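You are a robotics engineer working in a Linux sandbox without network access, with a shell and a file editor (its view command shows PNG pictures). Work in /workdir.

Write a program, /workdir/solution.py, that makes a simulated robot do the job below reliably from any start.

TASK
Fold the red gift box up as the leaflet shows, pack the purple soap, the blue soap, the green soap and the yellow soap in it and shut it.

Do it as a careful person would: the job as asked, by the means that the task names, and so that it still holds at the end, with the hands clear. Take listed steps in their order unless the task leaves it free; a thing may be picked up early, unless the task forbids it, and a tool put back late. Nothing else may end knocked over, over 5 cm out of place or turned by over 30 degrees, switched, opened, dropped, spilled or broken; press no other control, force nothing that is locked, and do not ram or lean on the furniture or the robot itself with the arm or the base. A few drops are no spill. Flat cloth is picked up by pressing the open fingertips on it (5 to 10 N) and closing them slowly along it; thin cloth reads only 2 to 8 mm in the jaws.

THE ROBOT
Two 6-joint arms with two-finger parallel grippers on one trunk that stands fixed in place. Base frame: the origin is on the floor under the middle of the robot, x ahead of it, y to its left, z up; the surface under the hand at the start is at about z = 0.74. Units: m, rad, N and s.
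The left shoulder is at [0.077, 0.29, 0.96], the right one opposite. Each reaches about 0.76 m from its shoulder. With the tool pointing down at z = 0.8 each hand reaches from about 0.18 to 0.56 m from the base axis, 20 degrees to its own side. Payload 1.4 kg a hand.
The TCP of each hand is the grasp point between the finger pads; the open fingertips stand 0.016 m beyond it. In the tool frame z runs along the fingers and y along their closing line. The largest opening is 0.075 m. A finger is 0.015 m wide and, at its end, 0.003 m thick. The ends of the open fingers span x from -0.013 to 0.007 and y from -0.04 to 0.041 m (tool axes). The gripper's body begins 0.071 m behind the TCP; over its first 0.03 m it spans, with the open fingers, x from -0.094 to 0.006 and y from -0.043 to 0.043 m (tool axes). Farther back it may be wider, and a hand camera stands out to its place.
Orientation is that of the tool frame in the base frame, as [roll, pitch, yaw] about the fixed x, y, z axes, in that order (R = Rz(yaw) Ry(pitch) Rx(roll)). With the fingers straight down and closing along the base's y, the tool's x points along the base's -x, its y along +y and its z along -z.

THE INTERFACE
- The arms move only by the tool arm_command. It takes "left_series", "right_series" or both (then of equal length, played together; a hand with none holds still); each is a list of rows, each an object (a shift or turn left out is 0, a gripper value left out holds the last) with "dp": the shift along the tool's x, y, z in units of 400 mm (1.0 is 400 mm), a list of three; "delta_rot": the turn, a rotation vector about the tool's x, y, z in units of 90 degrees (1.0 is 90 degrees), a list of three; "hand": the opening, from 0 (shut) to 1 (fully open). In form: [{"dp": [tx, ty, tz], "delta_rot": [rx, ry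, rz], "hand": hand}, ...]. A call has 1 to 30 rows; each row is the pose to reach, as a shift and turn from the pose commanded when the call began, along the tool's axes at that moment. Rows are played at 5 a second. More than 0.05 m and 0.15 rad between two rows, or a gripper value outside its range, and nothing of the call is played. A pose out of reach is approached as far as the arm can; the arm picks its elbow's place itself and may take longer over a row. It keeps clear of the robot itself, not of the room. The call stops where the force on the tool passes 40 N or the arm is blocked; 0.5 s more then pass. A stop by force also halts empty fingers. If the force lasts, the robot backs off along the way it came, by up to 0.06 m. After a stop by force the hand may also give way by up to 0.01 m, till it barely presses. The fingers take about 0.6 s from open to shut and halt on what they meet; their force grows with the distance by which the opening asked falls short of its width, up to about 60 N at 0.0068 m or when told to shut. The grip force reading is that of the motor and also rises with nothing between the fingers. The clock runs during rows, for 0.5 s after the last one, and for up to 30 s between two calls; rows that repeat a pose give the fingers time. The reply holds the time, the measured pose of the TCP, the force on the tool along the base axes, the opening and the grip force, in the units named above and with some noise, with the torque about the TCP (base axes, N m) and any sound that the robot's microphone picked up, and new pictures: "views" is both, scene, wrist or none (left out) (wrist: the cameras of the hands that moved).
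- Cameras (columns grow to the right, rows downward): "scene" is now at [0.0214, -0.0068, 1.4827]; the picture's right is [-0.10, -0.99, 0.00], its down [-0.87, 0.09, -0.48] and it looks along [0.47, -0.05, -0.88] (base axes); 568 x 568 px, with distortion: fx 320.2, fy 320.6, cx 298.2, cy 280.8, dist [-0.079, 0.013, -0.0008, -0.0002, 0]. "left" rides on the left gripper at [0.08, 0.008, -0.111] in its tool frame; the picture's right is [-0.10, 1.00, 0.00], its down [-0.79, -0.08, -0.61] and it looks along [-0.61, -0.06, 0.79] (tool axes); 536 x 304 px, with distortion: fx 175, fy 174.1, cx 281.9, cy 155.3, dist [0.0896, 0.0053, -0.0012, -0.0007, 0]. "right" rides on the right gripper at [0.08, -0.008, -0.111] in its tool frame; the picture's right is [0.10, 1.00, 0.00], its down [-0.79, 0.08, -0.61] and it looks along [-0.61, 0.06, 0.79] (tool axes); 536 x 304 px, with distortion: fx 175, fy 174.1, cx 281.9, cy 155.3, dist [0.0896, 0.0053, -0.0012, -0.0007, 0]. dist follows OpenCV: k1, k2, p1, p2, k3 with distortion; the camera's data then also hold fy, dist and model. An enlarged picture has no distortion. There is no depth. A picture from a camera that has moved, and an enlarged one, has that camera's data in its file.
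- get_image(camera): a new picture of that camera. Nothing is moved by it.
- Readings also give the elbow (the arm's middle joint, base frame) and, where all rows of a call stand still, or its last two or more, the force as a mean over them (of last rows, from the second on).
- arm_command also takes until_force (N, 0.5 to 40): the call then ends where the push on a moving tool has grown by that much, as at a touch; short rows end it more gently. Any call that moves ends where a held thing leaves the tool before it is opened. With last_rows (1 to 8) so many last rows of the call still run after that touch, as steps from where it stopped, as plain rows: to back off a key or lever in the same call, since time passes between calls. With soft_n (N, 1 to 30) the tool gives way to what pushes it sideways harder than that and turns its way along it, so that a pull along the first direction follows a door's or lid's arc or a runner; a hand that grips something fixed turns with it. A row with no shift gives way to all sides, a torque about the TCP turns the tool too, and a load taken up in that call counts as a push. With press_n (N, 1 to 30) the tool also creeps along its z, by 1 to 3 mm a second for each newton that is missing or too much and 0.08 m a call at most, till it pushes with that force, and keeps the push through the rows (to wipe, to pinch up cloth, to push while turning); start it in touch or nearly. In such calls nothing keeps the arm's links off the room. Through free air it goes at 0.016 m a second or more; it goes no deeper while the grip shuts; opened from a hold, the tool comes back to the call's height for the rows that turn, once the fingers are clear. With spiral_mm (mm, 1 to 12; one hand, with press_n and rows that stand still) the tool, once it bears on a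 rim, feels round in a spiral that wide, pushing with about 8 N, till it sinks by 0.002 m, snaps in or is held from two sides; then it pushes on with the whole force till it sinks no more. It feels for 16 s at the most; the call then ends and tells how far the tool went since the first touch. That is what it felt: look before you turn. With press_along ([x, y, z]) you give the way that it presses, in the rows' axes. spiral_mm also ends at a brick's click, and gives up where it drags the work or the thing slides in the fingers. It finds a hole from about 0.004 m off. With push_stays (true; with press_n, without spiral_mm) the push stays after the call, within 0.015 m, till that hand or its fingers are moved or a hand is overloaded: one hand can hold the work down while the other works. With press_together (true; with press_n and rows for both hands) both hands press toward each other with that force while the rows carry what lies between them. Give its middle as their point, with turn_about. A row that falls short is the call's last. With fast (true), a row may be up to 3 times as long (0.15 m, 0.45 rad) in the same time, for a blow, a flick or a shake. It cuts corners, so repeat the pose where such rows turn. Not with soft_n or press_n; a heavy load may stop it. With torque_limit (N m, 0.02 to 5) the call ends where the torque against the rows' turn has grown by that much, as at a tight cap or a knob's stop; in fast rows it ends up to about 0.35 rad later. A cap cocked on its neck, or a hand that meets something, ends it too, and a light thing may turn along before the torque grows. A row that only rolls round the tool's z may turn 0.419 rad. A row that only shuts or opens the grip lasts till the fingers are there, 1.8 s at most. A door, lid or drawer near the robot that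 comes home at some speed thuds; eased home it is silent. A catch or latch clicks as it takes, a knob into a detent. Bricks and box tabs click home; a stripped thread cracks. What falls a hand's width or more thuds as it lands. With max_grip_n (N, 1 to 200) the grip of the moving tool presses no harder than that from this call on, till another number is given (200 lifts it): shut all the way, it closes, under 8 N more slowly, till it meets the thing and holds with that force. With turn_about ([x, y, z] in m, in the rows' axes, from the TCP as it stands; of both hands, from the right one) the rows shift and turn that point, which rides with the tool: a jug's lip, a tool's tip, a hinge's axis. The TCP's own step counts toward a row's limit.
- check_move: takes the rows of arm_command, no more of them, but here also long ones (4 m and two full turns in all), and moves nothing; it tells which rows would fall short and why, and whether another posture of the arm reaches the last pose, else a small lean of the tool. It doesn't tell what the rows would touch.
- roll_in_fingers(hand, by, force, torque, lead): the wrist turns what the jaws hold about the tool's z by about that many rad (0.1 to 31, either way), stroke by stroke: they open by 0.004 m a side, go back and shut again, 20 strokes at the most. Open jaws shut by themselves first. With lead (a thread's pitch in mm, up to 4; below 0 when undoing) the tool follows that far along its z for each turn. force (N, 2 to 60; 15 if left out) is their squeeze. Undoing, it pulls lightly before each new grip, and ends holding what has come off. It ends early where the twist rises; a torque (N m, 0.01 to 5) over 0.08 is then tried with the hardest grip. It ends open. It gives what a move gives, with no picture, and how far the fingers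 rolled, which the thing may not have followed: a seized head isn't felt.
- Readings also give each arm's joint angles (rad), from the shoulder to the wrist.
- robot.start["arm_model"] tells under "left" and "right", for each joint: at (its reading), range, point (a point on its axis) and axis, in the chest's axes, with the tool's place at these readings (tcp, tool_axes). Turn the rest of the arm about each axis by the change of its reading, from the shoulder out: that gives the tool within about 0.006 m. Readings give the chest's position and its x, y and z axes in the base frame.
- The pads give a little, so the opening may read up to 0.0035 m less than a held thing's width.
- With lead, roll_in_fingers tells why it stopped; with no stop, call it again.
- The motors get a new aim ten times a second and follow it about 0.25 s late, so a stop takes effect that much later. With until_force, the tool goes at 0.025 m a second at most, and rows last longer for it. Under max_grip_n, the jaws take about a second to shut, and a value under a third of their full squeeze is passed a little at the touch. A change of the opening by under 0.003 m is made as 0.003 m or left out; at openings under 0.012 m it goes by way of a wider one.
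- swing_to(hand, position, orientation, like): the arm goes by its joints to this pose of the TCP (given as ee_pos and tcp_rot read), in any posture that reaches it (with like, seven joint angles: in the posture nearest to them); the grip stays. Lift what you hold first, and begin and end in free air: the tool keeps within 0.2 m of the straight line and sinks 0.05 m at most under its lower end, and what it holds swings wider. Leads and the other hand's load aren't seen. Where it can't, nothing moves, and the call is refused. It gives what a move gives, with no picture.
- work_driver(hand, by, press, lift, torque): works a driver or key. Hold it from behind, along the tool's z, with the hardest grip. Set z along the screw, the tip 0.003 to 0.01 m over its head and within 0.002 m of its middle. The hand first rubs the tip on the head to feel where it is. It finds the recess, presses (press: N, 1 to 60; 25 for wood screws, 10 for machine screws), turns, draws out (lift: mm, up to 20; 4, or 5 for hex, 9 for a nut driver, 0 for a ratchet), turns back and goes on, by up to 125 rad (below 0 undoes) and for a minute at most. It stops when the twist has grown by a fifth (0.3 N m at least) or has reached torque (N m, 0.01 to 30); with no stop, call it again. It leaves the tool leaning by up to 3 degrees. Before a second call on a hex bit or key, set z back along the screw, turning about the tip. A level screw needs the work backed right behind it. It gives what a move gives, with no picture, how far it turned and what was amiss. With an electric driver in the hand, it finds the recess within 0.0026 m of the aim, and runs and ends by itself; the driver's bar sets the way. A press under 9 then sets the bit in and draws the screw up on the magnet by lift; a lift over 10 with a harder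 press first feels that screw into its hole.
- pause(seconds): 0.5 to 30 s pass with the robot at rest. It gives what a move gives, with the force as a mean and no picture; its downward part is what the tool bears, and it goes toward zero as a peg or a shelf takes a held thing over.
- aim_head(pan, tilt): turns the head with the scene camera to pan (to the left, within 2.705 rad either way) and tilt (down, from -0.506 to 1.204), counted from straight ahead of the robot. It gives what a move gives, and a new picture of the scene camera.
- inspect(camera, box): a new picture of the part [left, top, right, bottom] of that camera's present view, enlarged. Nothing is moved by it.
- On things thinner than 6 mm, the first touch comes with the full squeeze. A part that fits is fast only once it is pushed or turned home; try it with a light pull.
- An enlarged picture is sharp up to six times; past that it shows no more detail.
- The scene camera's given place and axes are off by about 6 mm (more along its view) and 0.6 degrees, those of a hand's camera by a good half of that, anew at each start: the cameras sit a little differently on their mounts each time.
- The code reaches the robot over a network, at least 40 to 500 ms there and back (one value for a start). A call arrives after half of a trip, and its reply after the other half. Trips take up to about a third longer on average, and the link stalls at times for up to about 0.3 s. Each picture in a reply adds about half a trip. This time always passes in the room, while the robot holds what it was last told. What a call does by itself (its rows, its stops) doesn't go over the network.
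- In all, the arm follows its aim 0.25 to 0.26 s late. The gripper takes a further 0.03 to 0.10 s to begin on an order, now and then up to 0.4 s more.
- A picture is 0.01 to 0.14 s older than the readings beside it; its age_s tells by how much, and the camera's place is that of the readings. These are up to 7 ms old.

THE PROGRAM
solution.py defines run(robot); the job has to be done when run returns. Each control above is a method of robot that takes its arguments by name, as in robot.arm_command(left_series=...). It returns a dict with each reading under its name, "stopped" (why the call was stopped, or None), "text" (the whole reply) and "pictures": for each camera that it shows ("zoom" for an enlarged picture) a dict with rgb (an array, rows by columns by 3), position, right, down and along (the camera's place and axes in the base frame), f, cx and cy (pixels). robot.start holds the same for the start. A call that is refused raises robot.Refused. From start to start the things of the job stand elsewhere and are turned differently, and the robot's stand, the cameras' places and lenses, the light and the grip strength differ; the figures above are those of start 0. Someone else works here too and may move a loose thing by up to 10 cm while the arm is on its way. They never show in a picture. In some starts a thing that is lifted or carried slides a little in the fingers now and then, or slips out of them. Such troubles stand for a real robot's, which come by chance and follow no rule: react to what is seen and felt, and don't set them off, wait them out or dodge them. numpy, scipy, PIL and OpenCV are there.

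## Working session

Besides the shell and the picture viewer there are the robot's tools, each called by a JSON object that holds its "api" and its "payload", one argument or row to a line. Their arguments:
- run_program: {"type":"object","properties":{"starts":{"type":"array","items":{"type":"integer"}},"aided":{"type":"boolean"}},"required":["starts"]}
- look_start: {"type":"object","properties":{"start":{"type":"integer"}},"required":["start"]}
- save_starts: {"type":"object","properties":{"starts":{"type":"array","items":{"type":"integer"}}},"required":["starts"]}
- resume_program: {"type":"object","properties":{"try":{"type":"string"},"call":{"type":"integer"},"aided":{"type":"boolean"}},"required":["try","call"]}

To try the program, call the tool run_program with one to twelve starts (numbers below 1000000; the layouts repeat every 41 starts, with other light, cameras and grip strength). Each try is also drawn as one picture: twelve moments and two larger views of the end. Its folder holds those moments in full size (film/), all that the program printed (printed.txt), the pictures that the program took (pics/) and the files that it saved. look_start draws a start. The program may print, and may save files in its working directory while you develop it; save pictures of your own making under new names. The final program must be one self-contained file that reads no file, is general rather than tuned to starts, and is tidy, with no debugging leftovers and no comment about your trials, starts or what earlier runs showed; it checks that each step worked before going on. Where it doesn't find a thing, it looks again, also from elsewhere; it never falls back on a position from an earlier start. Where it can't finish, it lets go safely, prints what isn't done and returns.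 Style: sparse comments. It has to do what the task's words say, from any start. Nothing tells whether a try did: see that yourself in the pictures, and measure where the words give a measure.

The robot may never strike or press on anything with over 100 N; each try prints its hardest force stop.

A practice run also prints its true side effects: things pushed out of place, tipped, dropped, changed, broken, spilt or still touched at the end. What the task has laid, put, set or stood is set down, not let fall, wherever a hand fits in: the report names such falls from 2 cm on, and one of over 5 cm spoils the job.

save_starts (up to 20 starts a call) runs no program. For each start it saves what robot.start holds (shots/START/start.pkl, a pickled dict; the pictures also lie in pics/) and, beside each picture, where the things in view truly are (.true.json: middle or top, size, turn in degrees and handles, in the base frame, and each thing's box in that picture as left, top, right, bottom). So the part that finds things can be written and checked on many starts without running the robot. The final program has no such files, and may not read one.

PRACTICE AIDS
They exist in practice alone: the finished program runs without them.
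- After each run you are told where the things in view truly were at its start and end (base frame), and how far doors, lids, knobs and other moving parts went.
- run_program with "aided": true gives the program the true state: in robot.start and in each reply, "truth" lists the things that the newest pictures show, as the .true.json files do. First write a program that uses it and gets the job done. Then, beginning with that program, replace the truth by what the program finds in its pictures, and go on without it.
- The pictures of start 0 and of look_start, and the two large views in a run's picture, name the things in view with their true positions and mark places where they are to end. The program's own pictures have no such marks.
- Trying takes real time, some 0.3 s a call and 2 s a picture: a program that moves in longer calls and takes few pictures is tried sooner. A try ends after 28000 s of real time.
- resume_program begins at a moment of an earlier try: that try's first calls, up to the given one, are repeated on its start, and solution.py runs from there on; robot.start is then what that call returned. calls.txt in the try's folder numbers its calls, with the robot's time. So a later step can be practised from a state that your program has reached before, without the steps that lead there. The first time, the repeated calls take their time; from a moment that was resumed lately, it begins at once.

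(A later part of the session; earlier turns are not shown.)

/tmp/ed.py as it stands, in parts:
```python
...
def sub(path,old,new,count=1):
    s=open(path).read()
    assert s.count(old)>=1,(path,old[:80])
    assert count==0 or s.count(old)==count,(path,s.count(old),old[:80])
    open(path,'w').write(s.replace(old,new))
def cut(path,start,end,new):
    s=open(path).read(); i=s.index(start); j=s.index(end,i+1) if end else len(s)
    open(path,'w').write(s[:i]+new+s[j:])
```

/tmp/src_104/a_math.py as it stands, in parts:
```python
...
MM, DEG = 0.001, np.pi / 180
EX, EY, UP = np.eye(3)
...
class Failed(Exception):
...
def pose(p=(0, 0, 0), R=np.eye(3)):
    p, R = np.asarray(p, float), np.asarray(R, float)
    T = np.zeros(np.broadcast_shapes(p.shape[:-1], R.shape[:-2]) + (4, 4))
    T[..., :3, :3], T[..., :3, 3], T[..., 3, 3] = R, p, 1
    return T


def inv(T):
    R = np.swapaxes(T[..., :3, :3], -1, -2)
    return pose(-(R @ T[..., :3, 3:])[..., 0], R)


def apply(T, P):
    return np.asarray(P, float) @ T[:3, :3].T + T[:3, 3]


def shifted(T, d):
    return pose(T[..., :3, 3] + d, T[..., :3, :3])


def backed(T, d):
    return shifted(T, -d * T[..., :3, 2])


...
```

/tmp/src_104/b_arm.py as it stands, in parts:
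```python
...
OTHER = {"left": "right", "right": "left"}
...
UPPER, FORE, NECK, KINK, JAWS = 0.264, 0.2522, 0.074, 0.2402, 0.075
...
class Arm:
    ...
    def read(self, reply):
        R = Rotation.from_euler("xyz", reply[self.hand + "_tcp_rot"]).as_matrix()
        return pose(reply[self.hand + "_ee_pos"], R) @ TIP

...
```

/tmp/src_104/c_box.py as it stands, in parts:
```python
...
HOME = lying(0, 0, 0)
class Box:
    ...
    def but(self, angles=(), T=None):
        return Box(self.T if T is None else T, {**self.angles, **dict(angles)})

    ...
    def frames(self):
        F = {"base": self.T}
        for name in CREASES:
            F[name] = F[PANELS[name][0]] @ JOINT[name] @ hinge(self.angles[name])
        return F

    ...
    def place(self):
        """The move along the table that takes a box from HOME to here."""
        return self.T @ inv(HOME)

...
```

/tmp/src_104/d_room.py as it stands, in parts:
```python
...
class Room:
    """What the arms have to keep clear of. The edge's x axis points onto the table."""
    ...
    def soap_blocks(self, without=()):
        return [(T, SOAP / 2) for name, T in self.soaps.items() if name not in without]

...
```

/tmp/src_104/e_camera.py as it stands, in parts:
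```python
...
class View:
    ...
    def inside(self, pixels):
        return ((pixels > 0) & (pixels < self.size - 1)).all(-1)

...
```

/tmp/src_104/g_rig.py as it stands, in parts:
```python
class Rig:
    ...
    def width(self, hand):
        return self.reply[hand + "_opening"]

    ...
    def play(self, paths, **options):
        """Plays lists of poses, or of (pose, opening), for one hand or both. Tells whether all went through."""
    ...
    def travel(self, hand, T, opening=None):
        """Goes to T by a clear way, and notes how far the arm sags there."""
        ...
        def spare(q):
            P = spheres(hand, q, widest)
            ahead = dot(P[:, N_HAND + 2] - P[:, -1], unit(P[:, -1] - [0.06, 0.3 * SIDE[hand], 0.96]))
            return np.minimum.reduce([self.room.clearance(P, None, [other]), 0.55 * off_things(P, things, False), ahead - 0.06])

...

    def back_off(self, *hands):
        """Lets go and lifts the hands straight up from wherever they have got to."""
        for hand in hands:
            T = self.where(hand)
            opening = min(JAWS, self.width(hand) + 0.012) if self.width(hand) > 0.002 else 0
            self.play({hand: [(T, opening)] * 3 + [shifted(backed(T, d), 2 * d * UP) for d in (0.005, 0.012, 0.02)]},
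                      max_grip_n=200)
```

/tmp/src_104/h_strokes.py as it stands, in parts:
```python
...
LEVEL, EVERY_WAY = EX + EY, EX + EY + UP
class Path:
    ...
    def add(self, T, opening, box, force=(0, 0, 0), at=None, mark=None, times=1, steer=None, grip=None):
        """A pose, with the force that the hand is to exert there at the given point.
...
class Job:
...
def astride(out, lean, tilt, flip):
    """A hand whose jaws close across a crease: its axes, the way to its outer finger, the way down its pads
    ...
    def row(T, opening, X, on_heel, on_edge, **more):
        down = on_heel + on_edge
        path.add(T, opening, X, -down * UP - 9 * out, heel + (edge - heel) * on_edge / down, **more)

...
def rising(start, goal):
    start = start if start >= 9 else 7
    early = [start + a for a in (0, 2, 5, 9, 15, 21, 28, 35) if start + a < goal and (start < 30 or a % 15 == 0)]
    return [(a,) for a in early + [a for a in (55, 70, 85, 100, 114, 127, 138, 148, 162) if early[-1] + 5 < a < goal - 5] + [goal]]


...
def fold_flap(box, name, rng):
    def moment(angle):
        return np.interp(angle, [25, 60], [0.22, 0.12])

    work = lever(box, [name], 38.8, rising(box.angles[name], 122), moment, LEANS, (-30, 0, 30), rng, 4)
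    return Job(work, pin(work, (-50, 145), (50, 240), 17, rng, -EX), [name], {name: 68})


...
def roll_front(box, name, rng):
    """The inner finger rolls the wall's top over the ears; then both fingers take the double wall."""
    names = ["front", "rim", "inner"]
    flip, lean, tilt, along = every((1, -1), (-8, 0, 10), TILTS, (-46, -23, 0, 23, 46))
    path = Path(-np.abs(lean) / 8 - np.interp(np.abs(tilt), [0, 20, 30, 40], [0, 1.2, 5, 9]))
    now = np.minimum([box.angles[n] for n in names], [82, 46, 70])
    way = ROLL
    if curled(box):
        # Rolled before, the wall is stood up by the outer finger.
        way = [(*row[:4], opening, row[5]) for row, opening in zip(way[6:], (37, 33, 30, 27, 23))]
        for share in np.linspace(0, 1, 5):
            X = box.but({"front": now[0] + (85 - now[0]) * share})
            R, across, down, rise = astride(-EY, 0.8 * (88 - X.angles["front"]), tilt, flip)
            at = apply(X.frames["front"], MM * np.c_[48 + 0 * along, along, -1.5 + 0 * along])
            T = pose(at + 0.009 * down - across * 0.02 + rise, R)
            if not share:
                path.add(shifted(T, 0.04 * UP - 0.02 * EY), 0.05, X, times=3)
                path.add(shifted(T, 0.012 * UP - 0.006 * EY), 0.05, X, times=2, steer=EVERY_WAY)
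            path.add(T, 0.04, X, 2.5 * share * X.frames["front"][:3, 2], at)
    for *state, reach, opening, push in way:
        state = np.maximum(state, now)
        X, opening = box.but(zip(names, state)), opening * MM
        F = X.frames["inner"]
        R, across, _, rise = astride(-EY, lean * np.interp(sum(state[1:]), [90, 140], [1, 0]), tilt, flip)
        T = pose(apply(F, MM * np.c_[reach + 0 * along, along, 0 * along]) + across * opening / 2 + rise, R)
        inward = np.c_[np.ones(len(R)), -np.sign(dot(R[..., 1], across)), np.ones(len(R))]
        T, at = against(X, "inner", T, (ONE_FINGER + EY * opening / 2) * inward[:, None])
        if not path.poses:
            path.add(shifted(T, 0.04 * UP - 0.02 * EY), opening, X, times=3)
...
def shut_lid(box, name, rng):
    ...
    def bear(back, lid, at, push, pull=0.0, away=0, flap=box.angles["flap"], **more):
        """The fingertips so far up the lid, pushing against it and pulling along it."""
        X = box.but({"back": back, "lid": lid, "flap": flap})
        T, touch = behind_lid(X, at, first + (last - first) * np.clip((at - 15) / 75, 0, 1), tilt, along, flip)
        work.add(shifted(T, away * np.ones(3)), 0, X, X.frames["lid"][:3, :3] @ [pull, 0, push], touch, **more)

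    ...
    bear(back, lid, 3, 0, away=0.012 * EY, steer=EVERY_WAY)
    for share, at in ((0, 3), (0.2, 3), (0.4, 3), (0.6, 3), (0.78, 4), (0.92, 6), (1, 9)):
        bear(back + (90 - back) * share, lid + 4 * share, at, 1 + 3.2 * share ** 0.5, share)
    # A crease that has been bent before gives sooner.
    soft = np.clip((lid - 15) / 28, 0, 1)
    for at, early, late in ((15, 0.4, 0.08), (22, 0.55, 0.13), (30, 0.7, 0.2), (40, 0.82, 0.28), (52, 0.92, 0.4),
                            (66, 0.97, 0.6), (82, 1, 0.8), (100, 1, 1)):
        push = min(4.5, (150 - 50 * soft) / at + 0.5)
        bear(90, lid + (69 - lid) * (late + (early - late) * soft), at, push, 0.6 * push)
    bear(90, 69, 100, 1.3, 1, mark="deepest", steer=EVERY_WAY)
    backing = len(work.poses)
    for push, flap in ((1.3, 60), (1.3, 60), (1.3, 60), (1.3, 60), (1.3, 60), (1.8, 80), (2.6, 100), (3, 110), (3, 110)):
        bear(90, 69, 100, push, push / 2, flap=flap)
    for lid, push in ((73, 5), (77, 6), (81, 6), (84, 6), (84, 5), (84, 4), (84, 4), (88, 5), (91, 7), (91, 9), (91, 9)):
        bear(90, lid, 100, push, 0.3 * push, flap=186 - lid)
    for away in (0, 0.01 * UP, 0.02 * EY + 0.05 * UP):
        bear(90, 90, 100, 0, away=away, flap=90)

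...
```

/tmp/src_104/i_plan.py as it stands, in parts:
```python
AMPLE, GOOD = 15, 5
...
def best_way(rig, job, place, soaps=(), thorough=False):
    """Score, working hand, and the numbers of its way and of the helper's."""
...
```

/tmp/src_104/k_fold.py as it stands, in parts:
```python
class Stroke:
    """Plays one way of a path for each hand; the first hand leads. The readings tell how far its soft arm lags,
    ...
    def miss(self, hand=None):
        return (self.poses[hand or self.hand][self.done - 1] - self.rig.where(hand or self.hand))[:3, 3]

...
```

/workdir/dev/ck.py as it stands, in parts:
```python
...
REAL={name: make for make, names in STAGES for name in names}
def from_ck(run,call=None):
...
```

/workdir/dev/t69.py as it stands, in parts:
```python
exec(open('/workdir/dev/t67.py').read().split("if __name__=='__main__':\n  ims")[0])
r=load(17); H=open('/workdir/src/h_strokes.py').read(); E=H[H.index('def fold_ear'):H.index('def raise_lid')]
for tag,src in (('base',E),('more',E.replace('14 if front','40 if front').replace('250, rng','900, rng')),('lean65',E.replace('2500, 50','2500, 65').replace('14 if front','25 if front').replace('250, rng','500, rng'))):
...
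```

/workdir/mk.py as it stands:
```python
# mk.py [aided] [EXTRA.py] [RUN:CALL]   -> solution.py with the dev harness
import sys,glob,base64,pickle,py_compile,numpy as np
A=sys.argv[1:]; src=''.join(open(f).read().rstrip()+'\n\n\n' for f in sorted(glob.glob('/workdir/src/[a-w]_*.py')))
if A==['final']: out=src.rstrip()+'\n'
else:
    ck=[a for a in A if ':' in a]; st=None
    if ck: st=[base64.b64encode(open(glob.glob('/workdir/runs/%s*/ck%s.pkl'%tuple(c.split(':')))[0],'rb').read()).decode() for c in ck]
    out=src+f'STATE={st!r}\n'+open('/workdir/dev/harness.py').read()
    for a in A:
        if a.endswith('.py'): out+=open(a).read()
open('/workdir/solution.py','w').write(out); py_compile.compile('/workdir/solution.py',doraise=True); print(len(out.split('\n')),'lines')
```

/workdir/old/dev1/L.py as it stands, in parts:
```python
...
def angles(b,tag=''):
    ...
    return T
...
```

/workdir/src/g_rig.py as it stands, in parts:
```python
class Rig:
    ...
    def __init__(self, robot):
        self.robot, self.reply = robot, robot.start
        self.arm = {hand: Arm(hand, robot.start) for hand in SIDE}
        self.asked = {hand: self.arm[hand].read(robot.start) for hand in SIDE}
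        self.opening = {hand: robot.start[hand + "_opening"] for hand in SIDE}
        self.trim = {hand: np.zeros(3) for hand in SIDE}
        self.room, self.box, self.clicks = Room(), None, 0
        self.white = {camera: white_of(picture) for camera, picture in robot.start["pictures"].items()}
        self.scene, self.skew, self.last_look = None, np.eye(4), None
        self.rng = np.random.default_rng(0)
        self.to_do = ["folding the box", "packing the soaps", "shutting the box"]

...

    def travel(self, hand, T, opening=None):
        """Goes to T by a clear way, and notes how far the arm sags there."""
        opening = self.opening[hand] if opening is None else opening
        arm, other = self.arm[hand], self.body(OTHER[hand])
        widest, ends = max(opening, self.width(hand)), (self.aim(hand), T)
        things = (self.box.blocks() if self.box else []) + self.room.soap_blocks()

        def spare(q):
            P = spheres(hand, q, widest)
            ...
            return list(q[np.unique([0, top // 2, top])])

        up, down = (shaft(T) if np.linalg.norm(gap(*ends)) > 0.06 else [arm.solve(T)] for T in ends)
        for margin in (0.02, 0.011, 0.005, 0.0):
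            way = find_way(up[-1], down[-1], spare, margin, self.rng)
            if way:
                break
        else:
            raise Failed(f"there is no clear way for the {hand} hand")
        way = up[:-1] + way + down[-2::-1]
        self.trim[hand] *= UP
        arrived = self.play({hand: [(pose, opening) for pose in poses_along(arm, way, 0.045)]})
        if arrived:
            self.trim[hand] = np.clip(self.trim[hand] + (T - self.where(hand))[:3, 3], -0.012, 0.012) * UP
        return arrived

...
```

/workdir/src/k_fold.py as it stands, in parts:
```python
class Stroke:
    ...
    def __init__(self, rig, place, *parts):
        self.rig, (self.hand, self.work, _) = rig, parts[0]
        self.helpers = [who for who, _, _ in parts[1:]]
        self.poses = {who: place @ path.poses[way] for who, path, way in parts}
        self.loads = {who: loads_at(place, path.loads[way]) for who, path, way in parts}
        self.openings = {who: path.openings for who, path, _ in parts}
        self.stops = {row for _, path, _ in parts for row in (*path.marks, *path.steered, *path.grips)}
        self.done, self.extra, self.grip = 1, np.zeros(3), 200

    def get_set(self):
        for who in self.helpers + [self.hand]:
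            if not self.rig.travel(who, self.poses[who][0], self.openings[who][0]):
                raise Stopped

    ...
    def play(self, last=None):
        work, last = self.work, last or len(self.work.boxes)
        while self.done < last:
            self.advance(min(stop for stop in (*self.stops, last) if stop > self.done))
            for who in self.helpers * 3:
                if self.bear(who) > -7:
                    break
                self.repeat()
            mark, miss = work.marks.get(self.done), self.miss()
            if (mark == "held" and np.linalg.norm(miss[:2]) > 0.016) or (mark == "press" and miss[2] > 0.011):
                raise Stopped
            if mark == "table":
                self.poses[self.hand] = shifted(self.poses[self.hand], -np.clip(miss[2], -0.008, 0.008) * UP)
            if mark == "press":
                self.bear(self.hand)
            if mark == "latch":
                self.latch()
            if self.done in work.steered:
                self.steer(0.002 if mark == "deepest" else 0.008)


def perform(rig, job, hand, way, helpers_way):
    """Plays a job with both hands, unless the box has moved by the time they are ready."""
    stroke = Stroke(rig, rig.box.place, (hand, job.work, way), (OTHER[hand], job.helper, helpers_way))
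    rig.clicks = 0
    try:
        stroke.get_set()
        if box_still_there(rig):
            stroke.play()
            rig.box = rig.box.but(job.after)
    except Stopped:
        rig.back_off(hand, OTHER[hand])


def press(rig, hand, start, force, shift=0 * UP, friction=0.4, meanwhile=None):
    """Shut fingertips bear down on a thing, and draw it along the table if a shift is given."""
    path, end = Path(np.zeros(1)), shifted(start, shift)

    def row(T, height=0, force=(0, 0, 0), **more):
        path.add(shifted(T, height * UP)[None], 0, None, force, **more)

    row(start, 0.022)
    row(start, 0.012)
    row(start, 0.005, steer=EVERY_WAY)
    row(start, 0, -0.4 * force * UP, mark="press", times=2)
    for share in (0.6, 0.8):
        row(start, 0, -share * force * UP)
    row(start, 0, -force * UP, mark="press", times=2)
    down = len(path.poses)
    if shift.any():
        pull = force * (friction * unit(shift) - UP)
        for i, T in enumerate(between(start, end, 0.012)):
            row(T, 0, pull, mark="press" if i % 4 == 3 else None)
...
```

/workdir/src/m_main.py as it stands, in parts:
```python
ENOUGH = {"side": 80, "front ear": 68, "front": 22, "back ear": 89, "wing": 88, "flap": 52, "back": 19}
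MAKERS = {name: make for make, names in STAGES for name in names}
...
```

```bash
cd /workdir; export OMP_NUM_THREADS=1 OPENBLAS_NUM_THREADS=1; grep -n "except Failed\|except (Failed\|suppress" src/*.py; cat > /tmp/e1.py <<'E'
exec(open('/workdir/dev/ed.py').read())
H,K,G,M=('/workdir/src/'+n+'.py' for n in ('h_strokes','k_fold','g_rig','m_main'))
cut(H,'''        # Rolled before, the wall is stood up by the outer finger.
''','''    for *state, reach, opening, push in way:
''','''        # Rolled before, the wall is stood up by the outer finger. The inner one keeps off it meanwhile,
        # or the ears under it would be dragged inward.
        way = [(*row[:4], opening, row[5]) for row, opening in zip(way[6:], (37, 33, 30, 27, 23))]
        steps = [(now[0] + (84 - now[0]) * share, 24, 0.066, share) for share in np.linspace(0, 1, 5)]
        for front, slant, opening, share in steps + [(84, 24, 0.04, 1)] * 3 + [(86, 15, 0.04, 1), (88, 5, 0.039, 1)]:
            X = box.but({"front": front})
            R, across, down, rise = astride(-EY, max(slant, 0.8 * (88 - front)), tilt, flip)
            at = apply(X.frames["front"], MM * np.c_[48 + 0 * along, along, -1.5 + 0 * along])
            T = pose(at + 0.012 * down - across * opening / 2 + rise, R)
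            if not share:
                path.add(shifted(T, 0.04 * UP - 0.022 * EY), opening, X, times=3)
                path.add(shifted(T, 0.006 * UP - 0.012 * EY), opening, X, times=2, steer=EVERY_WAY)
            path.add(T, opening, X, 2.5 * share * X.frames["front"][:3, 2], at)
''')
sub(H,'''        bear(90, lid + (69 - lid) * (late + (early - late) * soft), at, push, 0.6 * push)
''','''        bear(90, lid + (69 - lid) * (late + (early - late) * soft), at, push, 0.6 * push,
             mark="sliding" if at in (52, 100) else None)
''')
sub(H,'rising(box.angles[name], 122)','rising(box.angles[name], 127)')
sub(M,'"flap": 52','"flap": 55')
sub(K,'''        self.done, self.extra, self.grip = 1, np.zeros(3), 200
''','''        self.done, self.extra, self.grip = 1, np.zeros(3), 200
        sliding = [row for row, mark in self.work.marks.items() if mark == "sliding"]
        if sliding:
            lift = np.interp(np.arange(len(self.work.boxes)), [min(sliding), max(sliding) + 1], [rig.higher, 0])
            self.poses[self.hand] = shifted(self.poses[self.hand], lift[:, None] * UP)
''')
sub(K,'''(mark == "press" and miss[2] > 0.011):
                raise Stopped
''','''(mark == "press" and miss[2] > 0.015):
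                raise Stopped
            if mark == "sliding" and np.linalg.norm((miss - self.miss(self.helpers[0]))[:2]) > 0.028:
                # Caught at the crease, the fingertips shove the box. Next time they are to come higher up.
                self.rig.higher = min(self.rig.higher + 0.005, 0.017)
                raise Stopped
''')
sub(K,'''    row(start, 0.012)
    row(start, 0.005, steer=EVERY_WAY)
''','''    row(start, 0.015, steer=EVERY_WAY)
    row(start, 0.005, steer=LEVEL)
''')
sub(G,'''        self.room, self.box, self.clicks = Room(), None, 0
''','''        self.room, self.box, self.clicks, self.higher = Room(), None, 0, 0.002
''')
sub(G,'''    def travel(self, hand, T, opening=None):''','''    def travel(self, hand, T, opening=None, retreats=2):''')
sub(G,'''        else:
            raise Failed(f"there is no clear way for the {hand} hand")
''','''        else:
            if not retreats or spare(up[-1][None])[0] > 0.01:
                raise Failed(f"there is no clear way for the {hand} hand")
            self.play({hand: [shifted(backed(ends[0], d), d * UP) for d in (0.01, 0.02, 0.03)]})
            return self.travel(hand, T, opening, retreats - 1)
''')
E
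cat dev/ed.py; python /tmp/e1.py; sed -n '/^def roll_front/,/^    for \*state/p' src/h_strokes.py; grep -n "^def shifted" -A8 src/a_math.py; grep -n "^def backed" -A5 src/*.py; grep -n "class Path" -A40 src/h_strokes.py | head -60; cat dev/ck.py | head -30
```

```text
src/g_rig.py:29:            with contextlib.suppress(self.robot.Refused):
src/m_main.py:98:    except (Failed, robot.Refused, ValueError) as trouble:
src/m_main.py:100:        with contextlib.suppress(robot.Refused):
import re,sys
def sub(path,old,new,count=1):
    s=open(path).read()
    assert s.count(old)>=1,(path,old[:80])
    assert count==0 or s.count(old)==count,(path,s.count(old),old[:80])
    open(path,'w').write(s.replace(old,new))
def cut(path,start,end,new):
    s=open(path).read(); i=s.index(start); j=s.index(end,i+1) if end else len(s)
    open(path,'w').write(s[:i]+new+s[j:])
def roll_front(box, name, rng):
    """The inner finger rolls the wall's top over the ears; then both fingers take the double wall."""
    names = ["front", "rim", "inner"]
    flip, lean, tilt, along = every((1, -1), (-8, 0, 10), TILTS, (-46, -23, 0, 23, 46))
    path = Path(-np.abs(lean) / 8 - np.interp(np.abs(tilt), [0, 20, 30, 40], [0, 1.2, 5, 9]))
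    now = np.minimum([box.angles[n] for n in names], [82, 46, 70])
    way = ROLL
    if curled(box):
        # Rolled before, the wall is stood up by the outer finger. The inner one keeps off it meanwhile,
        # or the ears under it would be dragged inward.
        way = [(*row[:4], opening, row[5]) for row, opening in zip(way[6:], (37, 33, 30, 27, 23))]
        steps = [(now[0] + (84 - now[0]) * share, 24, 0.066, share) for share in np.linspace(0, 1, 5)]
        for front, slant, opening, share in steps + [(84, 24, 0.04, 1)] * 3 + [(86, 15, 0.04, 1), (88, 5, 0.039, 1)]:
            X = box.but({"front": front})
            R, across, down, rise = astride(-EY, max(slant, 0.8 * (88 - front)), tilt, flip)
            at = apply(X.frames["front"], MM * np.c_[48 + 0 * along, along, -1.5 + 0 * along])
            T = pose(at + 0.012 * down - across * opening / 2 + rise, R)
            if not share:
                path.add(shifted(T, 0.04 * UP - 0.022 * EY), opening, X, times=3)
                path.add(shifted(T, 0.006 * UP - 0.012 * EY), opening, X, times=2, steer=EVERY_WAY)
            path.add(T, opening, X, 2.5 * share * X.frames["front"][:3, 2], at)
    for *state, reach, opening, push in way:
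66:def shifted(T, d):
67-    return pose(T[..., :3, 3] + d, T[..., :3, :3])
68-
69-
70-def backed(T, d):
71-    return shifted(T, -d * T[..., :3, 2])
72-
73-
74-def frame(z, x):
src/a_math.py:70:def backed(T, d):
src/a_math.py-71-    return shifted(T, -d * T[..., :3, 2])
src/a_math.py-72-
src/a_math.py-73-
src/a_math.py-74-def frame(z, x):
src/a_math.py-75-    z = unit(z)
5:class Path:
6-    def __init__(self, liking, line=0):
7-        self.liking, self.line = liking, line + 0 * liking
8-        self.poses, self.loads, self.openings, self.boxes = [], [], [], []
9-        self.marks, self.steered, self.grips = {}, {}, {}
10-
11-    def add(self, T, opening, box, force=(0, 0, 0), at=None, mark=None, times=1, steer=None, grip=None):
12-        """A pose, with the force that the hand is to exert there at the given point.
13-        Along the axes given by steer, the force is then adjusted till the hand is there."""
14-        tip = T[:, :3, 3]
15-        force = force + 0 * tip
16-        if grip:
17-            self.grips[len(self.poses)] = grip
18-        self.poses += [T] * times
19-        self.loads += [np.c_[force, np.cross((tip if at is None else at) - tip, force)]] * times
20-        self.openings += [opening] * times
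21-        self.boxes += [box] * times
22-        if mark:
23-            self.marks[len(self.poses)] = mark
24-        if steer is not None:
25-            self.steered[len(self.poses)] = steer
26-
27-    def row_of(self, wanted):
28-        return next((row for row, mark in self.marks.items() if mark == wanted), None)
29-
30-    def attitudes(self):
31-        return self.poses[:, len(self.boxes) // 2, :3, :3]
32-
33-    def stack(self):
34-        self.poses, self.loads = np.stack(self.poses, 1), np.stack(self.loads, 1)
35-        self.openings = np.array(self.openings)
36-        return self
37-
38-    def finish(self, moving, most, rng, allowed=True):
39-        """Drops the ways in which the hand would run into the table or the box."""
40-        self.stack()
41-        self.spare = np.where(allowed, 99.0, -1.0) + 0 * self.liking
42-        for i in spaced(len(self.boxes), 12):
43-            left = self.spare > 0
44-            P = hand_spheres(self.poses[left, i], self.openings[i])
45-            spare = off_things(P, [TOP] + self.boxes[i].blocks(moving), True) / MM
# rig in the state of a checkpoint, on the dry robot
_n=__name__; __name__='x'; exec(open('/workdir/dev/dry.py').read()); __name__=_n
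REAL={name: make for make, names in STAGES for name in names}
def from_ck(run,call=None):
    fs=glob.glob(f'/workdir/runs/{run}/ck*.pkl'); f=max(fs,key=lambda f:int(f.split('ck')[-1][:-4])) if call is None else f'/workdir/runs/{run}/ck{call}.pkl'
    global N; N=int(run.split('start')[1])%41
    d=pickle.load(open(f,'rb')); b=Bot(N); s=Rig(b)
    for h in SIDE: s.arm[h].__dict__.update(d['arm'][h])
    s.room.__dict__.update(d.pop('room')); s.box=Box(*d.pop('box')); d.pop('arm'); s.scene=View.__new__(View); s.scene.__dict__.update(d.pop('scene')); s.__dict__.update(d)
    for h in SIDE:
        T=s.asked[h]@inv(TIP); b.r[h+'_ee_pos']=T[:3,3]; b.r[h+'_tcp_rot']=Rotation.from_matrix(T[:3,:3]).as_euler('xyz')
    s.reply=b.r; return s
def exy(s,T): return '%.0f,%.0f,%.0f'%(*(apply(inv(s.room.edge),T[:3,3])[:2]*1e3),wrap(np.arctan2(T[1,0],T[0,0])-np.arctan2(s.room.edge[1,0],s.room.edge[0,0])-np.pi)/DEG)
```

```bash
cd /workdir; export OMP_NUM_THREADS=1 OPENBLAS_NUM_THREADS=1; cat > /tmp/e2.py <<'E'
exec(open('/workdir/dev/ed.py').read())
H='/workdir/src/h_strokes.py'
sub(H,'''        for front, slant, opening, share in steps + [(84, 24, 0.04, 1)] * 3 + [(86, 15, 0.04, 1), (88, 5, 0.039, 1)]:
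''','''        steps += [(84, 24, opening, 1) for opening in (0.066, 0.058, 0.049, 0.04, 0.04, 0.04)]
        for front, slant, opening, share in steps + [(85, 17, 0.04, 1), (86, 10, 0.04, 1), (88, 3, 0.039, 1)]:
''')
E
python /tmp/e2.py; python mk.py dev/x_run.py; cat > /tmp/t1.py <<'E'
exec(open('/workdir/dev/ck.py').read())
import time
for run,call,name in (('104_start208',360,'inner'),('104_start234',330,'inner'),('104_start205',346,'inner'),('104_start205',638,'shut'),('104_start217',491,'shut')):
    s=from_ck(run,call); t=time.time()
    job=REAL[name](s.box.but(T=HOME),name,np.random.default_rng(1))
    v,hand,way,hw=best_way(s,job,s.box.place,s.room.soap_blocks(s.inside()),True)
    print(run,name,len(job.work.poses),'score',round(v,1),'GOOD',GOOD,hand,'%.0fs'%(time.time()-t),job.work.marks)
    st=Stroke(s,s.box.place,(hand,job.work,way),(OTHER[hand],job.helper,hw))
    if call==360:
        for i,(T,o) in enumerate(zip(job.work.poses[way],job.work.openings)):
            T=inv(HOME)@T; a=[apply(T,np.array([0,sg*o/2,0]))*1e3 for sg in (1,-1)]; a.sort(key=lambda p:p[1])
            print(i,np.round(a[0][1:]),np.round(a[1][1:]),round(o*1e3))
            if i>26: break
    if name=='shut': print(np.round((st.poses[hand]-s.box.place@job.work.poses[way])[:,2,3]*1e3,1))
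E
(python /tmp/t1.py 2>&1 | tail -50) & 
for f in runs/10[0-4]_start*/log.txt; do awk '/job front (left|right)/{n=0} $1=="press"{n++} /heard: click/{if(n)printf "%d ",n; n=0}' $f; done; echo; wait
```

```text
2895 lines
1 1 1 1 1 5 1 1 2 4 1 1 1 1 4 1 1 1 1 1 1 1 2 1 1 1 1 1 1 1 1 
104_start208 inner 195 score 9.1 GOOD 5 left 1s {40: 'latch'}
0 [-134.   69.] [-75. 100.] 66
1 [-134.   69.] [-75. 100.] 66
2 [-134.   69.] [-75. 100.] 66
3 [-124.   35.] [-65.  66.] 66
4 [-124.   35.] [-65.  66.] 66
5 [-112.   29.] [-53.  60.] 66
6 [-107.   33.] [-47.  59.] 66
7 [-101.   35.] [-41.  62.] 66
8 [-95.  38.] [-35.  64.] 66
9 [-89.  39.] [-29.  66.] 66
10 [-89.  39.] [-29.  66.] 66
11 [-89.  39.] [-36.  62.] 58
12 [-89.  39.] [-44.  59.] 49
13 [-89.  39.] [-53.  55.] 40
14 [-89.  39.] [-53.  55.] 40
15 [-89.  39.] [-53.  55.] 40
16 [-89.  39.] [-51.  50.] 40
17 [-90.  38.] [-50.  45.] 40
18 [-89.  38.] [-50.  40.] 39
19 [-103.   26.] [-66.  26.] 37
20 [-103.   26.] [-66.  26.] 37
21 [-105.   22.] [-72.  22.] 33
22 [-105.   22.] [-72.  22.] 33
23 [-107.   20.] [-77.  20.] 30
24 [-107.   20.] [-77.  20.] 30
25 [-105.   18.] [-78.  18.] 27
26 [-105.   18.] [-78.  18.] 27
27 [-101.   18.] [-78.  18.] 23
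104_start234 inner 192 score 7.4 GOOD 5 left 1s {40: 'latch'}
104_start205 inner 198 score 10.0 GOOD 5 left 1s {40: 'latch'}
104_start205 shut 250 score 11.6 GOOD 5 right 0s {15: 'sliding', 18: 'sliding', 19: 'deepest'}
[2.  2.  2.  2.  2.  2.  2.  2.  2.  2.  2.  2.  2.  2.  2.  2.  1.5 1.  0.5 0.  0.  0.  0.  0.  0.  0.  0.  0.  0.  0.  0.  0.  0.  0.  0.  0.  0.  0.  0.  0.  0.  0. ]
104_start217 shut 250 score 15.0 GOOD 5 right 1s {15: 'sliding', 18: 'sliding', 19: 'deepest'}
[2.  2.  2.  2.  2.  2.  2.  2.  2.  2.  2.  2.  2.  2.  2.  2.  1.5 1.  0.5 0.  0.  0.  0.  0.  0.  0.  0.  0.  0.  0.  0.  0.  0.  0.  0.  0.  0.  0.  0.  0.  0.  0. ]
```

```bash
cd /workdir; export OMP_NUM_THREADS=1 OPENBLAS_NUM_THREADS=1; cat > /tmp/e3.py <<'E'
exec(open('/workdir/dev/ed.py').read())
H,K,G,M=('/workdir/src/'+n+'.py' for n in ('h_strokes','k_fold','g_rig','m_main'))
sub(K,'''            if mark == "sliding" and np.linalg.norm((miss - self.miss(self.helpers[0]))[:2]) > 0.028:
                # Caught at the crease, the fingertips shove the box. Next time they are to come higher up.
                self.rig.higher = min(self.rig.higher + 0.005, 0.017)
''','''            if mark == "sliding" and miss[2] > 0.006 and np.linalg.norm((miss - self.miss(self.helpers[0]))[:2]) > 0.028:
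                # Caught at the crease, the fingertips shove the box. Next time they are to come higher up.
                self.rig.higher += 0.006
''')
sub(K,'''            self.poses[self.hand] = shifted(self.poses[self.hand], lift[:, None] * UP)
''','''            self.poses[self.hand] = shifted(self.poses[self.hand], lift[:, None] * UP)
            rig.higher *= 0.7
''')
sub(K,'''        rig.back_off(hand, OTHER[hand])
''','''        rig.back_off(hand, OTHER[hand], wider=0.03)
''')
sub(G,'def back_off(self, *hands):','def back_off(self, *hands, wider=0.012):')
sub(G,'min(JAWS, self.width(hand) + 0.012) if','min(JAWS, self.width(hand) + wider) if')
E
python /tmp/e3.py; grep -n "back_off" dev/x_run.py dev/dry.py src/*.py | cut -c1-160; python mk.py dev/x_run.py; (timeout 200 python dev/dry.py 0 2>&1 | tail -3 | cut -c1-250) & (timeout 100 python /tmp/t1.py 2>&1 | grep "104_\|Error\|Trace"); sed -n '/    def play/,/    def loaded/p' src/g_rig.py | head -70; wait
```

```text
src/g_rig.py:183:    def back_off(self, *hands, wider=0.012):
src/k_fold.py:127:        rig.back_off(hand, OTHER[hand], wider=0.03)
src/k_fold.py:161:        rig.back_off(hand)
src/k_fold.py:246:            rig.back_off(hand)
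src/l_soap.py:128:        rig.back_off(hand)
src/m_main.py:101:            rig.back_off(*SIDE)
2896 lines
104_start208 inner 195 score 9.1 GOOD 5 left 1s {40: 'latch'}
104_start234 inner 192 score 7.4 GOOD 5 left 1s {40: 'latch'}
104_start205 inner 198 score 10.0 GOOD 5 left 1s {40: 'latch'}
104_start205 shut 250 score 11.6 GOOD 5 right 0s {15: 'sliding', 18: 'sliding', 19: 'deepest'}
104_start217 shut 250 score 15.0 GOOD 5 right 0s {15: 'sliding', 18: 'sliding', 19: 'deepest'}
    def play(self, paths, **options):
        """Plays lists of poses, or of (pose, opening), for one hand or both. Tells whether all went through."""
        steps = {hand: [(self.asked[hand], self.opening[hand])] for hand in paths}
        for row in zip(*paths.values()):
            goals = {hand: item if isinstance(item, tuple) else (item, steps[hand][-1][1])
                     for hand, item in zip(paths, row)}
            ways = {hand: gap(steps[hand][-1][0], self.arm[hand].order(shifted(T, self.trim[hand])))
                    for hand, (T, _) in goals.items()}
            n = int(max(max(np.linalg.norm(d[:3]) / 0.046, np.linalg.norm(d[3:]) / 0.145) for d in ways.values())) + 1
            for hand, d in ways.items():
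                steps[hand] += [(nudged(steps[hand][-1][0], d * (i + 1) / n), goals[hand][1]) for i in range(n)]
        first, count, tries = 1, max(map(len, steps.values())), 0
        while first < count:
            part = {hand: rows[first:first + 30] for hand, rows in steps.items()}
            leads = {hand: between(self.asked[hand], part[hand][0][0], 0.047, 0.147) for hand in steps}
            extra = max(map(len, leads.values())) - 1
            for hand in steps:
                lead = [leads[hand][min(i, len(leads[hand]) - 1)] for i in range(extra)]
                part[hand] = ([(T, part[hand][0][1]) for T in lead] + part[hand])[:30]
            reply = self.call("arm_command", **{h + "_series": self.rows(h, part[h]) for h in steps}, **options)
            for hand in steps:
                self.asked[hand], self.opening[hand] = part[hand][-1]
            if not (reply["stopped"] or re.search("out of reach|now the measured", reply["text"])):
                first += 30 - extra
                continue
            steps = {hand: steps.get(hand) or [(self.asked[hand], self.opening[hand])] * count for hand in SIDE}
            self.tell_anew()
            # A panel that leaves the fingers ends the call, too.
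            slip = re.search(r"row (\d+) [^\n]*held thing left", reply["text"])
            if not slip or tries == 4:
                return False
            first, tries = first + max(0, int(slip[1]) - 1 - extra), tries + 1
        return True

    def move(self, hand, T, opening=None, step=0.04, rest=0, **options):
        opening = self.opening[hand] if opening is None else opening
        path = between(self.aim(hand), T, step, min(step * 5, 0.14)) + [T] * rest
        return self.play({hand: [(T, opening) for T in path]}, **options)

    def merit(self, hand, poses, opening, box=None, alone=False, without=(), touching=False):
        """Millimetres of room to spare for each pose."""
        q = self.arm[hand].solve(poses)
        merit = leeway(self.arm[hand].asked(q))
        able = merit > 0
        if not able.any():
            return merit
        others = [] if alone else [self.body(OTHER[hand])]
        spare = self.room.clearance(spheres(hand, q[able], opening), box or self.box, others, without, touching)
        merit[able] = np.minimum(merit[able], spare / MM)
        return merit

    def travel(self, hand, T, opening=None, retreats=2):
        """Goes to T by a clear way, and notes how far the arm sags there."""
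        opening = self.opening[hand] if opening is None else opening
        arm, other = self.arm[hand], self.body(OTHER[hand])
        widest, ends = max(opening, self.width(hand)), (self.aim(hand), T)
        things = (self.box.blocks() if self.box else []) + self.room.soap_blocks()

        def spare(q):
            P = spheres(hand, q, widest)
            ahead = dot(P[:, N_HAND + 2] - P[:, -1], unit(P[:, -1] - [0.06, 0.3 * SIDE[hand], 0.96]))
            return np.minimum.reduce([self.room.clearance(P, None, [other]), 0.55 * off_things(P, things, False), ahead - 0.06])

        def shaft(T):
            """Postures straight up from T, as far as that gains room."""
            q = arm.solve(shifted(T, np.arange(0, 0.075, 0.01)[:, None] * UP))
            room = np.minimum(spare(q), 0.02)
            usable = np.cumprod((room > np.maximum.accumulate(room) - 0.001) & (leeway(arm.asked(q)) > 2))
            top = np.argmax((room - room[0] - 0.0003 * np.arange(len(q))) * usable)
            return list(q[np.unique([0, top // 2, top])])
0 p3L p2L p1L drag[145,45] s s f T f T f f b b T w w f l b PK0L PK1L PK2L PK3R shut OK | 314 66s
```

```bash
cd /workdir; export OMP_NUM_THREADS=1; python mk.py final; rm -rf /tmp/src_105; cp -r src /tmp/src_105; python -c "
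import ast,sys
s=open('solution.py').read(); ast.parse(s); ns={}; exec(compile(s,'solution.py','exec'),ns); print(callable(ns['run']), len(s.splitlines()), max(map(len,s.splitlines())))"; python -m pyflakes solution.py 2>&1 | head; head -24 solution.py; grep -n "open(\|pickle\|truth\|print(\|imwrite\|\.save" solution.py; grep -n "#" solution.py | cut -c1-170
```

```text
2714 lines
True 2713 139
python3.13: No module named pyflakes
"""Folds the red gift box, packs the four soaps in it and shuts it.

The cameras fit a model of the card and of the soaps to their pictures. Each fold is a stroke of one hand while the
other holds the card; of many ways to hold the hands, the planner takes one that is in reach and clear, and moves the
soaps or the box first if there is none. After each stroke the box is looked at, and the stroke is repeated if needed.
"""
import contextlib
import copy
import itertools
import re
from functools import cached_property

import cv2
import numpy as np
from scipy.optimize import approx_fprime, least_squares
from scipy.spatial import cKDTree
from scipy.spatial.transform import Rotation

MM, DEG = 0.001, np.pi / 180
EX, EY, UP = np.eye(3)
TABLE = 0.74


class Failed(Exception):
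331:    def footprint(self):
2254:                passed += [box.but(T=T @ HOME).footprint() for T in way_for_box(rig.room, box, place, ())[0]]
2260:        passed = np.concatenate(passed + [box.footprint()])
2564:    spots = np.concatenate([rig.rng.permutation(table_spots(rig, name, rig.box.footprint(), hand))[:400] for hand in SIDE])
2658:        if name == "shut" or least <= GOOD - 3 or not in_the_way(rig, rig.box.footprint(), 0.005):
2709:        print("The box is folded, packed and shut.")
2711:        print(f"Not done: {', '.join(rig.to_do)} ({trouble}).")
103:# A hand's pose is that of the point between its fingertips.
114:# Spheres (x, y, z, radius) that fill a finger and the rest of the hand.
256:# The blank in mm: x to its right side, y to the lid. Each panel has a parent, the middle of its crease,
257:# the way from there to its free edge, and an outline.
752:        # Unless it is latched, the rolled wall springs well back.
779:    # The rim is too narrow for its own angle to show.
853:    # The red card tints the shaded sides of the other soaps, and specks on its cut edges may look yellow.
872:    # Beyond the patch, labels and other soap colours may or may not belong to it.
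997:            # A panel that leaves the fingers ends the call, too.
1082:# Strokes are laid out for a box at HOME, each for many ways of holding the hand at once.
1377:# Three angles, how far from its crease the inner wall is touched, the opening and the push.
1395:        # Rolled before, the wall is stood up by the outer finger. The inner one keeps off it meanwhile,
1396:        # or the ears under it would be dragged inward.
1607:    # A crease that has been bent before gives sooner.
1678:    # A tightly folded arm reads its force badly.
1826:    # The table stands in a corner of the room; its right end may be out of sight.
1909:    # The picture doesn't tell how far off the hand is along the line of sight.
2064:                # Caught at the crease, the fingertips shove the box. Next time they are to come higher up.
```

{"api": "run_program", "payload": {
  "starts": [250,252,256,257,259,260,261,263,264,265,268,280]
}}

```text
start 250: the program ran to its end; ended at 1598 s after 769 calls; force stops 1, the hardest at 40 N; side effects: none; picture: runs/105_start250/film.png
truly, at the start (base frame, m): red gift box middle [0.257, -0.073, 0.741], turned 144.0 degrees; soap middle [0.489, 0.233, 0.75], turned 8.0 degrees; red gift box inside top [0.256, -0.074, 0.743], turned 144.0 degrees; soap middle [0.685, 0.133, 0.75], turned 94.0 degrees; soap middle [0.411, 0.116, 0.75], turned 142.0 degrees; soap middle [0.547, 0.054, 0.75], turned 4.0 degrees; red gift box left side middle [0.351, -0.14, 0.741], turned to 0.0 degrees (shut 90.0, open 0.0); red gift box front wall middle [0.322, 0.017, 0.741], turned to -0.0 degrees (shut 90.0, open 0.0); red gift box left front ear middle [0.417, -0.049, 0.741], turned to -0.0 degrees (shut 90.0, open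 0.0); red gift box wall top middle [0.338, 0.039, 0.741], turned to -0.0 degrees (shut 90.0, open 0.0); red gift box inner wall middle [0.354, 0.061, 0.741], turned to 0.0 degrees (shut 90.0, open 0.0); red gift box right front ear middle [0.23, 0.086, 0.741], turned to -0.0 degrees (shut 90.0, open 0.0); red gift box back wall middle [0.193, -0.163, 0.741], turned to -0.0 degrees (shut 90.0, open 0.0); red gift box left back ear middle [0.286, -0.23, 0.741], turned to 0.0 degrees (shut 90.0, open 0.0); red gift box right side middle [0.164, -0.005, 0.741], turned to 0.0 degrees (shut 90.0, open 0.0); gift box leaflet middle [0.432, -0.326, 0.875], turned -135.0 degrees
truly, at the end (base frame, m): red gift box middle [0.374, 0.123, 0.741], turned 151.0 degrees; soap middle [0.328, 0.115, 0.753], turned -31.0 degrees; soap middle [0.359, 0.174, 0.753], turned 151.0 degrees; soap middle [0.43, 0.134, 0.753], turned -28.0 degrees; gift box leaflet middle [0.432, -0.326, 0.875], turned -135.0 degrees; red gift box right front ear middle [0.359, 0.226, 0.766], turned to 89.6 degrees (shut 90.0, open 0.0); red gift box wall top middle [0.414, 0.195, 0.79], turned to 84.0 degrees (shut 90.0, open 0.0); red gift box right side middle [0.293, 0.167, 0.766], turned to 89.0 degrees (shut 90.0, open 0.0); red gift box front wall middle [0.416, 0.198, 0.766], turned to 89.4 degrees (shut 90.0, open 0.0); red gift box inner wall middle [0.412, 0.192, 0.767], turned to 95.1 degrees (shut 90.0, open 0.0); red gift box lid middle [0.323, 0.032, 0.86], turned to 47.2 degrees (shut 90.0, open 0.0); red gift box lid flap middle [0.338, 0.059, 0.947], turned to 61.9 degrees (shut 90.0, open 0.0); red gift box right lid wing middle [0.255, 0.091, 0.86], turned to 86.8 degrees (shut 90.0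, open 0.0); red gift box left lid wing middle [0.412, 0.004, 0.86], turned to 76.5 degrees (shut 90.0, open 0.0)
truly, parts that move: red gift box left side turns from 90 (shut) to 0 (open) degrees: 0 at the start, 0 to 160.5 on the way, 88.9 at the end; red gift box front wall turns from 90 (shut) to 0 (open) degrees: -0 at the start, -0.2 to 91.4 on the way, 89.4 at the end; red gift box left front ear turns from 90 (shut) to 0 (open) degrees: -0 at the start, -75.4 to 163.6 on the way, 89.6 at the end; red gift box wall top turns from 90 (shut) to 0 (open) degrees: -0 at the start, -0 to 89.7 on the way, 84 at the end; red gift box inner wall turns from 90 (shut) to 0 (open) degrees: 0 at the start, 0 to 122.5 on the way, 95.1 at the end; red gift box right front ear turns from 90 (shut) to 0 (open) degrees: -0 at the start, -71.8 to 172 on the way, 89.6 at the end; red gift box back wall turns from 90 (shut) to 0 (open) degrees: -0 at the start, -1.5 to 91.6 on the way, 65.2 at the end; red gift box left back ear turns from 90 (shut) to 0 (open) degrees: 0 at the start, -75.3 to 172 on the way, 97.4 at the end
Not done: shutting the box (the shut does not stay folded).

start 252: the program ran to its end; ended at 1357 s after 734 calls; force stops 2, the hardest at 62 N; side effects: none; picture: runs/105_start252/film.png
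truly, at the start (base frame, m): red gift box middle [0.375, -0.193, 0.741], turned -175.0 degrees; soap middle [0.529, 0.063, 0.75], turned 127.0 degrees; red gift box inside top [0.375, -0.195, 0.743], turned -175.0 degrees; soap middle [0.56, 0.255, 0.75], turned -1.0 degrees; soap middle [0.426, 0.075, 0.75], turned 166.0 degrees; soap middle [0.33, 0.112, 0.75], turned -70.0 degrees; red gift box right side middle [0.26, -0.204, 0.741], turned to 0.0 degrees (shut 90.0, open 0.0); red gift box back wall middle [0.385, -0.303, 0.741], turned to -0.0 degrees (shut 90.0, open 0.0); red gift box front wall middle [0.365, -0.083, 0.741], turned to -0.0 degrees (shut 90.0, open 0.0); red gift box right back ear middle [0.27, -0.313, 0.741], turned to 0.0 degrees (shut 90.0, open 0.0); red gift box right front ear middle [0.249, -0.092, 0.741], turned to -0.0 degrees (shut 90.0, open 0.0); red gift box wall top middle [0.362, -0.055, 0.741], turned to -0.0 degrees (shut 90.0, open 0.0); red gift box left side middle [0.49, -0.182, 0.741], turned to 0.0 degrees (shut 90.0, open 0.0); red gift box inner wall middle [0.36, -0.029, 0.741], turned to 0.0 degrees (shut 90.0, open 0.0); red gift box left back ear middle [0.5, -0.292, 0.741], turned to 0.0 degrees (shut 90.0, open 0.0); red gift box left front ear middle [0.479, -0.07, 0.741], turned to -0.0 degrees (shut 90.0, open 0.0)
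truly, at the end (base frame, m): red gift box middle [0.516, 0.132, 0.741], turned 151.0 degrees; soap middle [0.497, 0.175, 0.753], turned 150.0 degrees; soap middle [0.566, 0.137, 0.753], turned -29.0 degrees; red gift box right side middle [0.436, 0.177, 0.766], turned to 89.6 degrees (shut 90.0, open 0.0); red gift box right lid wing middle [0.438, 0.171, 0.768], turned to 89.5 degrees (shut 90.0, open 0.0)
truly, parts that move: red gift box right side turns from 90 (shut) to 0 (open) degrees: 0 at the start, 0 to 160.6 on the way, 89.6 at the end; red gift box back wall turns from 90 (shut) to 0 (open) degrees: -0 at the start, -0.6 to 90.8 on the way, 87.6 at the end; red gift box front wall turns from 90 (shut) to 0 (open) degrees: -0 at the start, -0.2 to 93.3 on the way, 89.5 at the end; red gift box right back ear turns from 90 (shut) to 0 (open) degrees: 0 at the start, -75.5 to 172 on the way, 89.6 at the end; red gift box right front ear turns from 90 (shut) to 0 (open) degrees: -0 at the start, -75.6 to 150.9 on the way, 89.6 at the end; red gift box wall top turns from 90 (shut) to 0 (open) degrees: -0 at the start, -0 to 83.6 on the way, 81.6 at the end; red gift box left side turns from 90 (shut) to 0 (open) degrees: 0 at the start, 0 to 147.8 on the way, 89.6 at the end; red gift box inner wall turns from 90 (shut) to 0 (open) degrees: 0 at the start, -0.1 to 121.8 on the way, 97.5 at the end
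The box is folded, packed and shut.

start 256: the program ran to its end; ended at 1257 s after 592 calls; force stops 1, the hardest at 40 N; side effects: none; picture: runs/105_start256/film.png
truly, at the start (base frame, m): red gift box middle [0.301, -0.119, 0.741], turned 113.0 degrees; soap middle [0.503, 0.121, 0.75], turned 82.0 degrees; red gift box inside top [0.299, -0.12, 0.743], turned 113.0 degrees; soap middle [0.717, 0.182, 0.75], turned 123.0 degrees; soap middle [0.547, 0.046, 0.75], turned -130.0 degrees; soap middle [0.616, -0.043, 0.75], turned 152.0 degrees; gift box leaflet middle [0.518, -0.314, 0.875], turned -135.0 degrees; red gift box left side middle [0.346, -0.226, 0.741], turned to 0.0 degrees (shut 90.0, open 0.0); red gift box left front ear middle [0.449, -0.182, 0.741], turned to -0.0 degrees (shut 90.0, open 0.0); red gift box front wall middle [0.403, -0.076, 0.741], turned to -0.0 degrees (shut 90.0, open 0.0); red gift box left back ear middle [0.244, -0.269, 0.741], turned to 0.0 degrees (shut 90.0, open 0.0); red gift box wall top middle [0.428, -0.065, 0.741], turned to -0.0 degrees (shut 90.0, open 0.0); red gift box inner wall middle [0.453, -0.055, 0.741], turned to -0.0 degrees (shut 90.0, open 0.0); red gift box back wall middle [0.199, -0.163, 0.741], turned to -0.0 degrees (shut 90.0, open 0.0); red gift box right side middle [0.255, -0.013, 0.741], turned to 0.0 degrees (shut 90.0, open 0.0); red gift box right front ear middle [0.359, 0.031, 0.741], turned to -0.0 degrees (shut 90.0, open 0.0)
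truly, at the end (base frame, m): red gift box middle [0.535, 0.145, 0.742], turned 133.0 degrees; soap middle [0.698, 0.07, 0.75], turned 159.0 degrees; red gift box inside top [0.533, 0.143, 0.743], turned 133.0 degrees; soap middle [0.639, 0.21, 0.75], turned 144.0 degrees; soap middle [0.277, -0.195, 0.75], turned 115.0 degrees; soap middle [0.623, 0.341, 0.75], turned 160.0 degrees; gift box leaflet middle [0.518, -0.315, 0.875], turned -135.0 degrees; red gift box right lid wing middle [0.334, 0.075, 0.805], turned to 91.3 degrees (shut 90.0, open 0.0); red gift box lid flap middle [0.342, -0.038, 0.854], turned to 64.4 degrees (shut 90.0, open 0.0); red gift box right side middle [0.472, 0.211, 0.766], turned to 89.9 degrees (shut 90.0, open 0.0); red gift box right back ear middle [0.429, 0.134, 0.766], turned to 89.1 degrees (shut 90.0, open 0.0); red gift box left lid wing middle [0.454, -0.052, 0.805], turned to 89.9 degrees (shut 90.0, open 0.0)
truly, parts that move: red gift box left side turns from 90 (shut) to 0 (open) degrees: 0 at the start, 0 to 156.7 on the way, 89.1 at the end; red gift box left front ear turns from 90 (shut) to 0 (open) degrees: -0 at the start, -60.9 to 157.6 on the way, 89.6 at the end; red gift box front wall turns from 90 (shut) to 0 (open) degrees: -0 at the start, -0.2 to 90.9 on the way, 89.4 at the end; red gift box left back ear turns from 90 (shut) to 0 (open) degrees: 0 at the start, -62 to 172 on the way, 89.8 at the end; red gift box wall top turns from 90 (shut) to 0 (open) degrees: -0 at the start, -0 to 88.3 on the way, 87.6 at the end; red gift box inner wall turns from 90 (shut) to 0 (open) degrees: -0 at the start, -0.1 to 122.4 on the way, 91.5 at the end; red gift box back wall turns from 90 (shut) to 0 (open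) degrees: -0 at the start, -1.8 to 10 on the way, -0.5 at the end; red gift box right side turns from 90 (shut) to 0 (open) degrees: 0 at the start, -0.1 to 161 on the way, 89.9 at the end
Not done: folding the box, packing the soaps, shutting the box (the blue soap is not to be seen).

start 257: the program ran to its end; ended at 1194 s after 548 calls; force stops 1, the hardest at 43 N; side effects: none; picture: runs/105_start257/film.png
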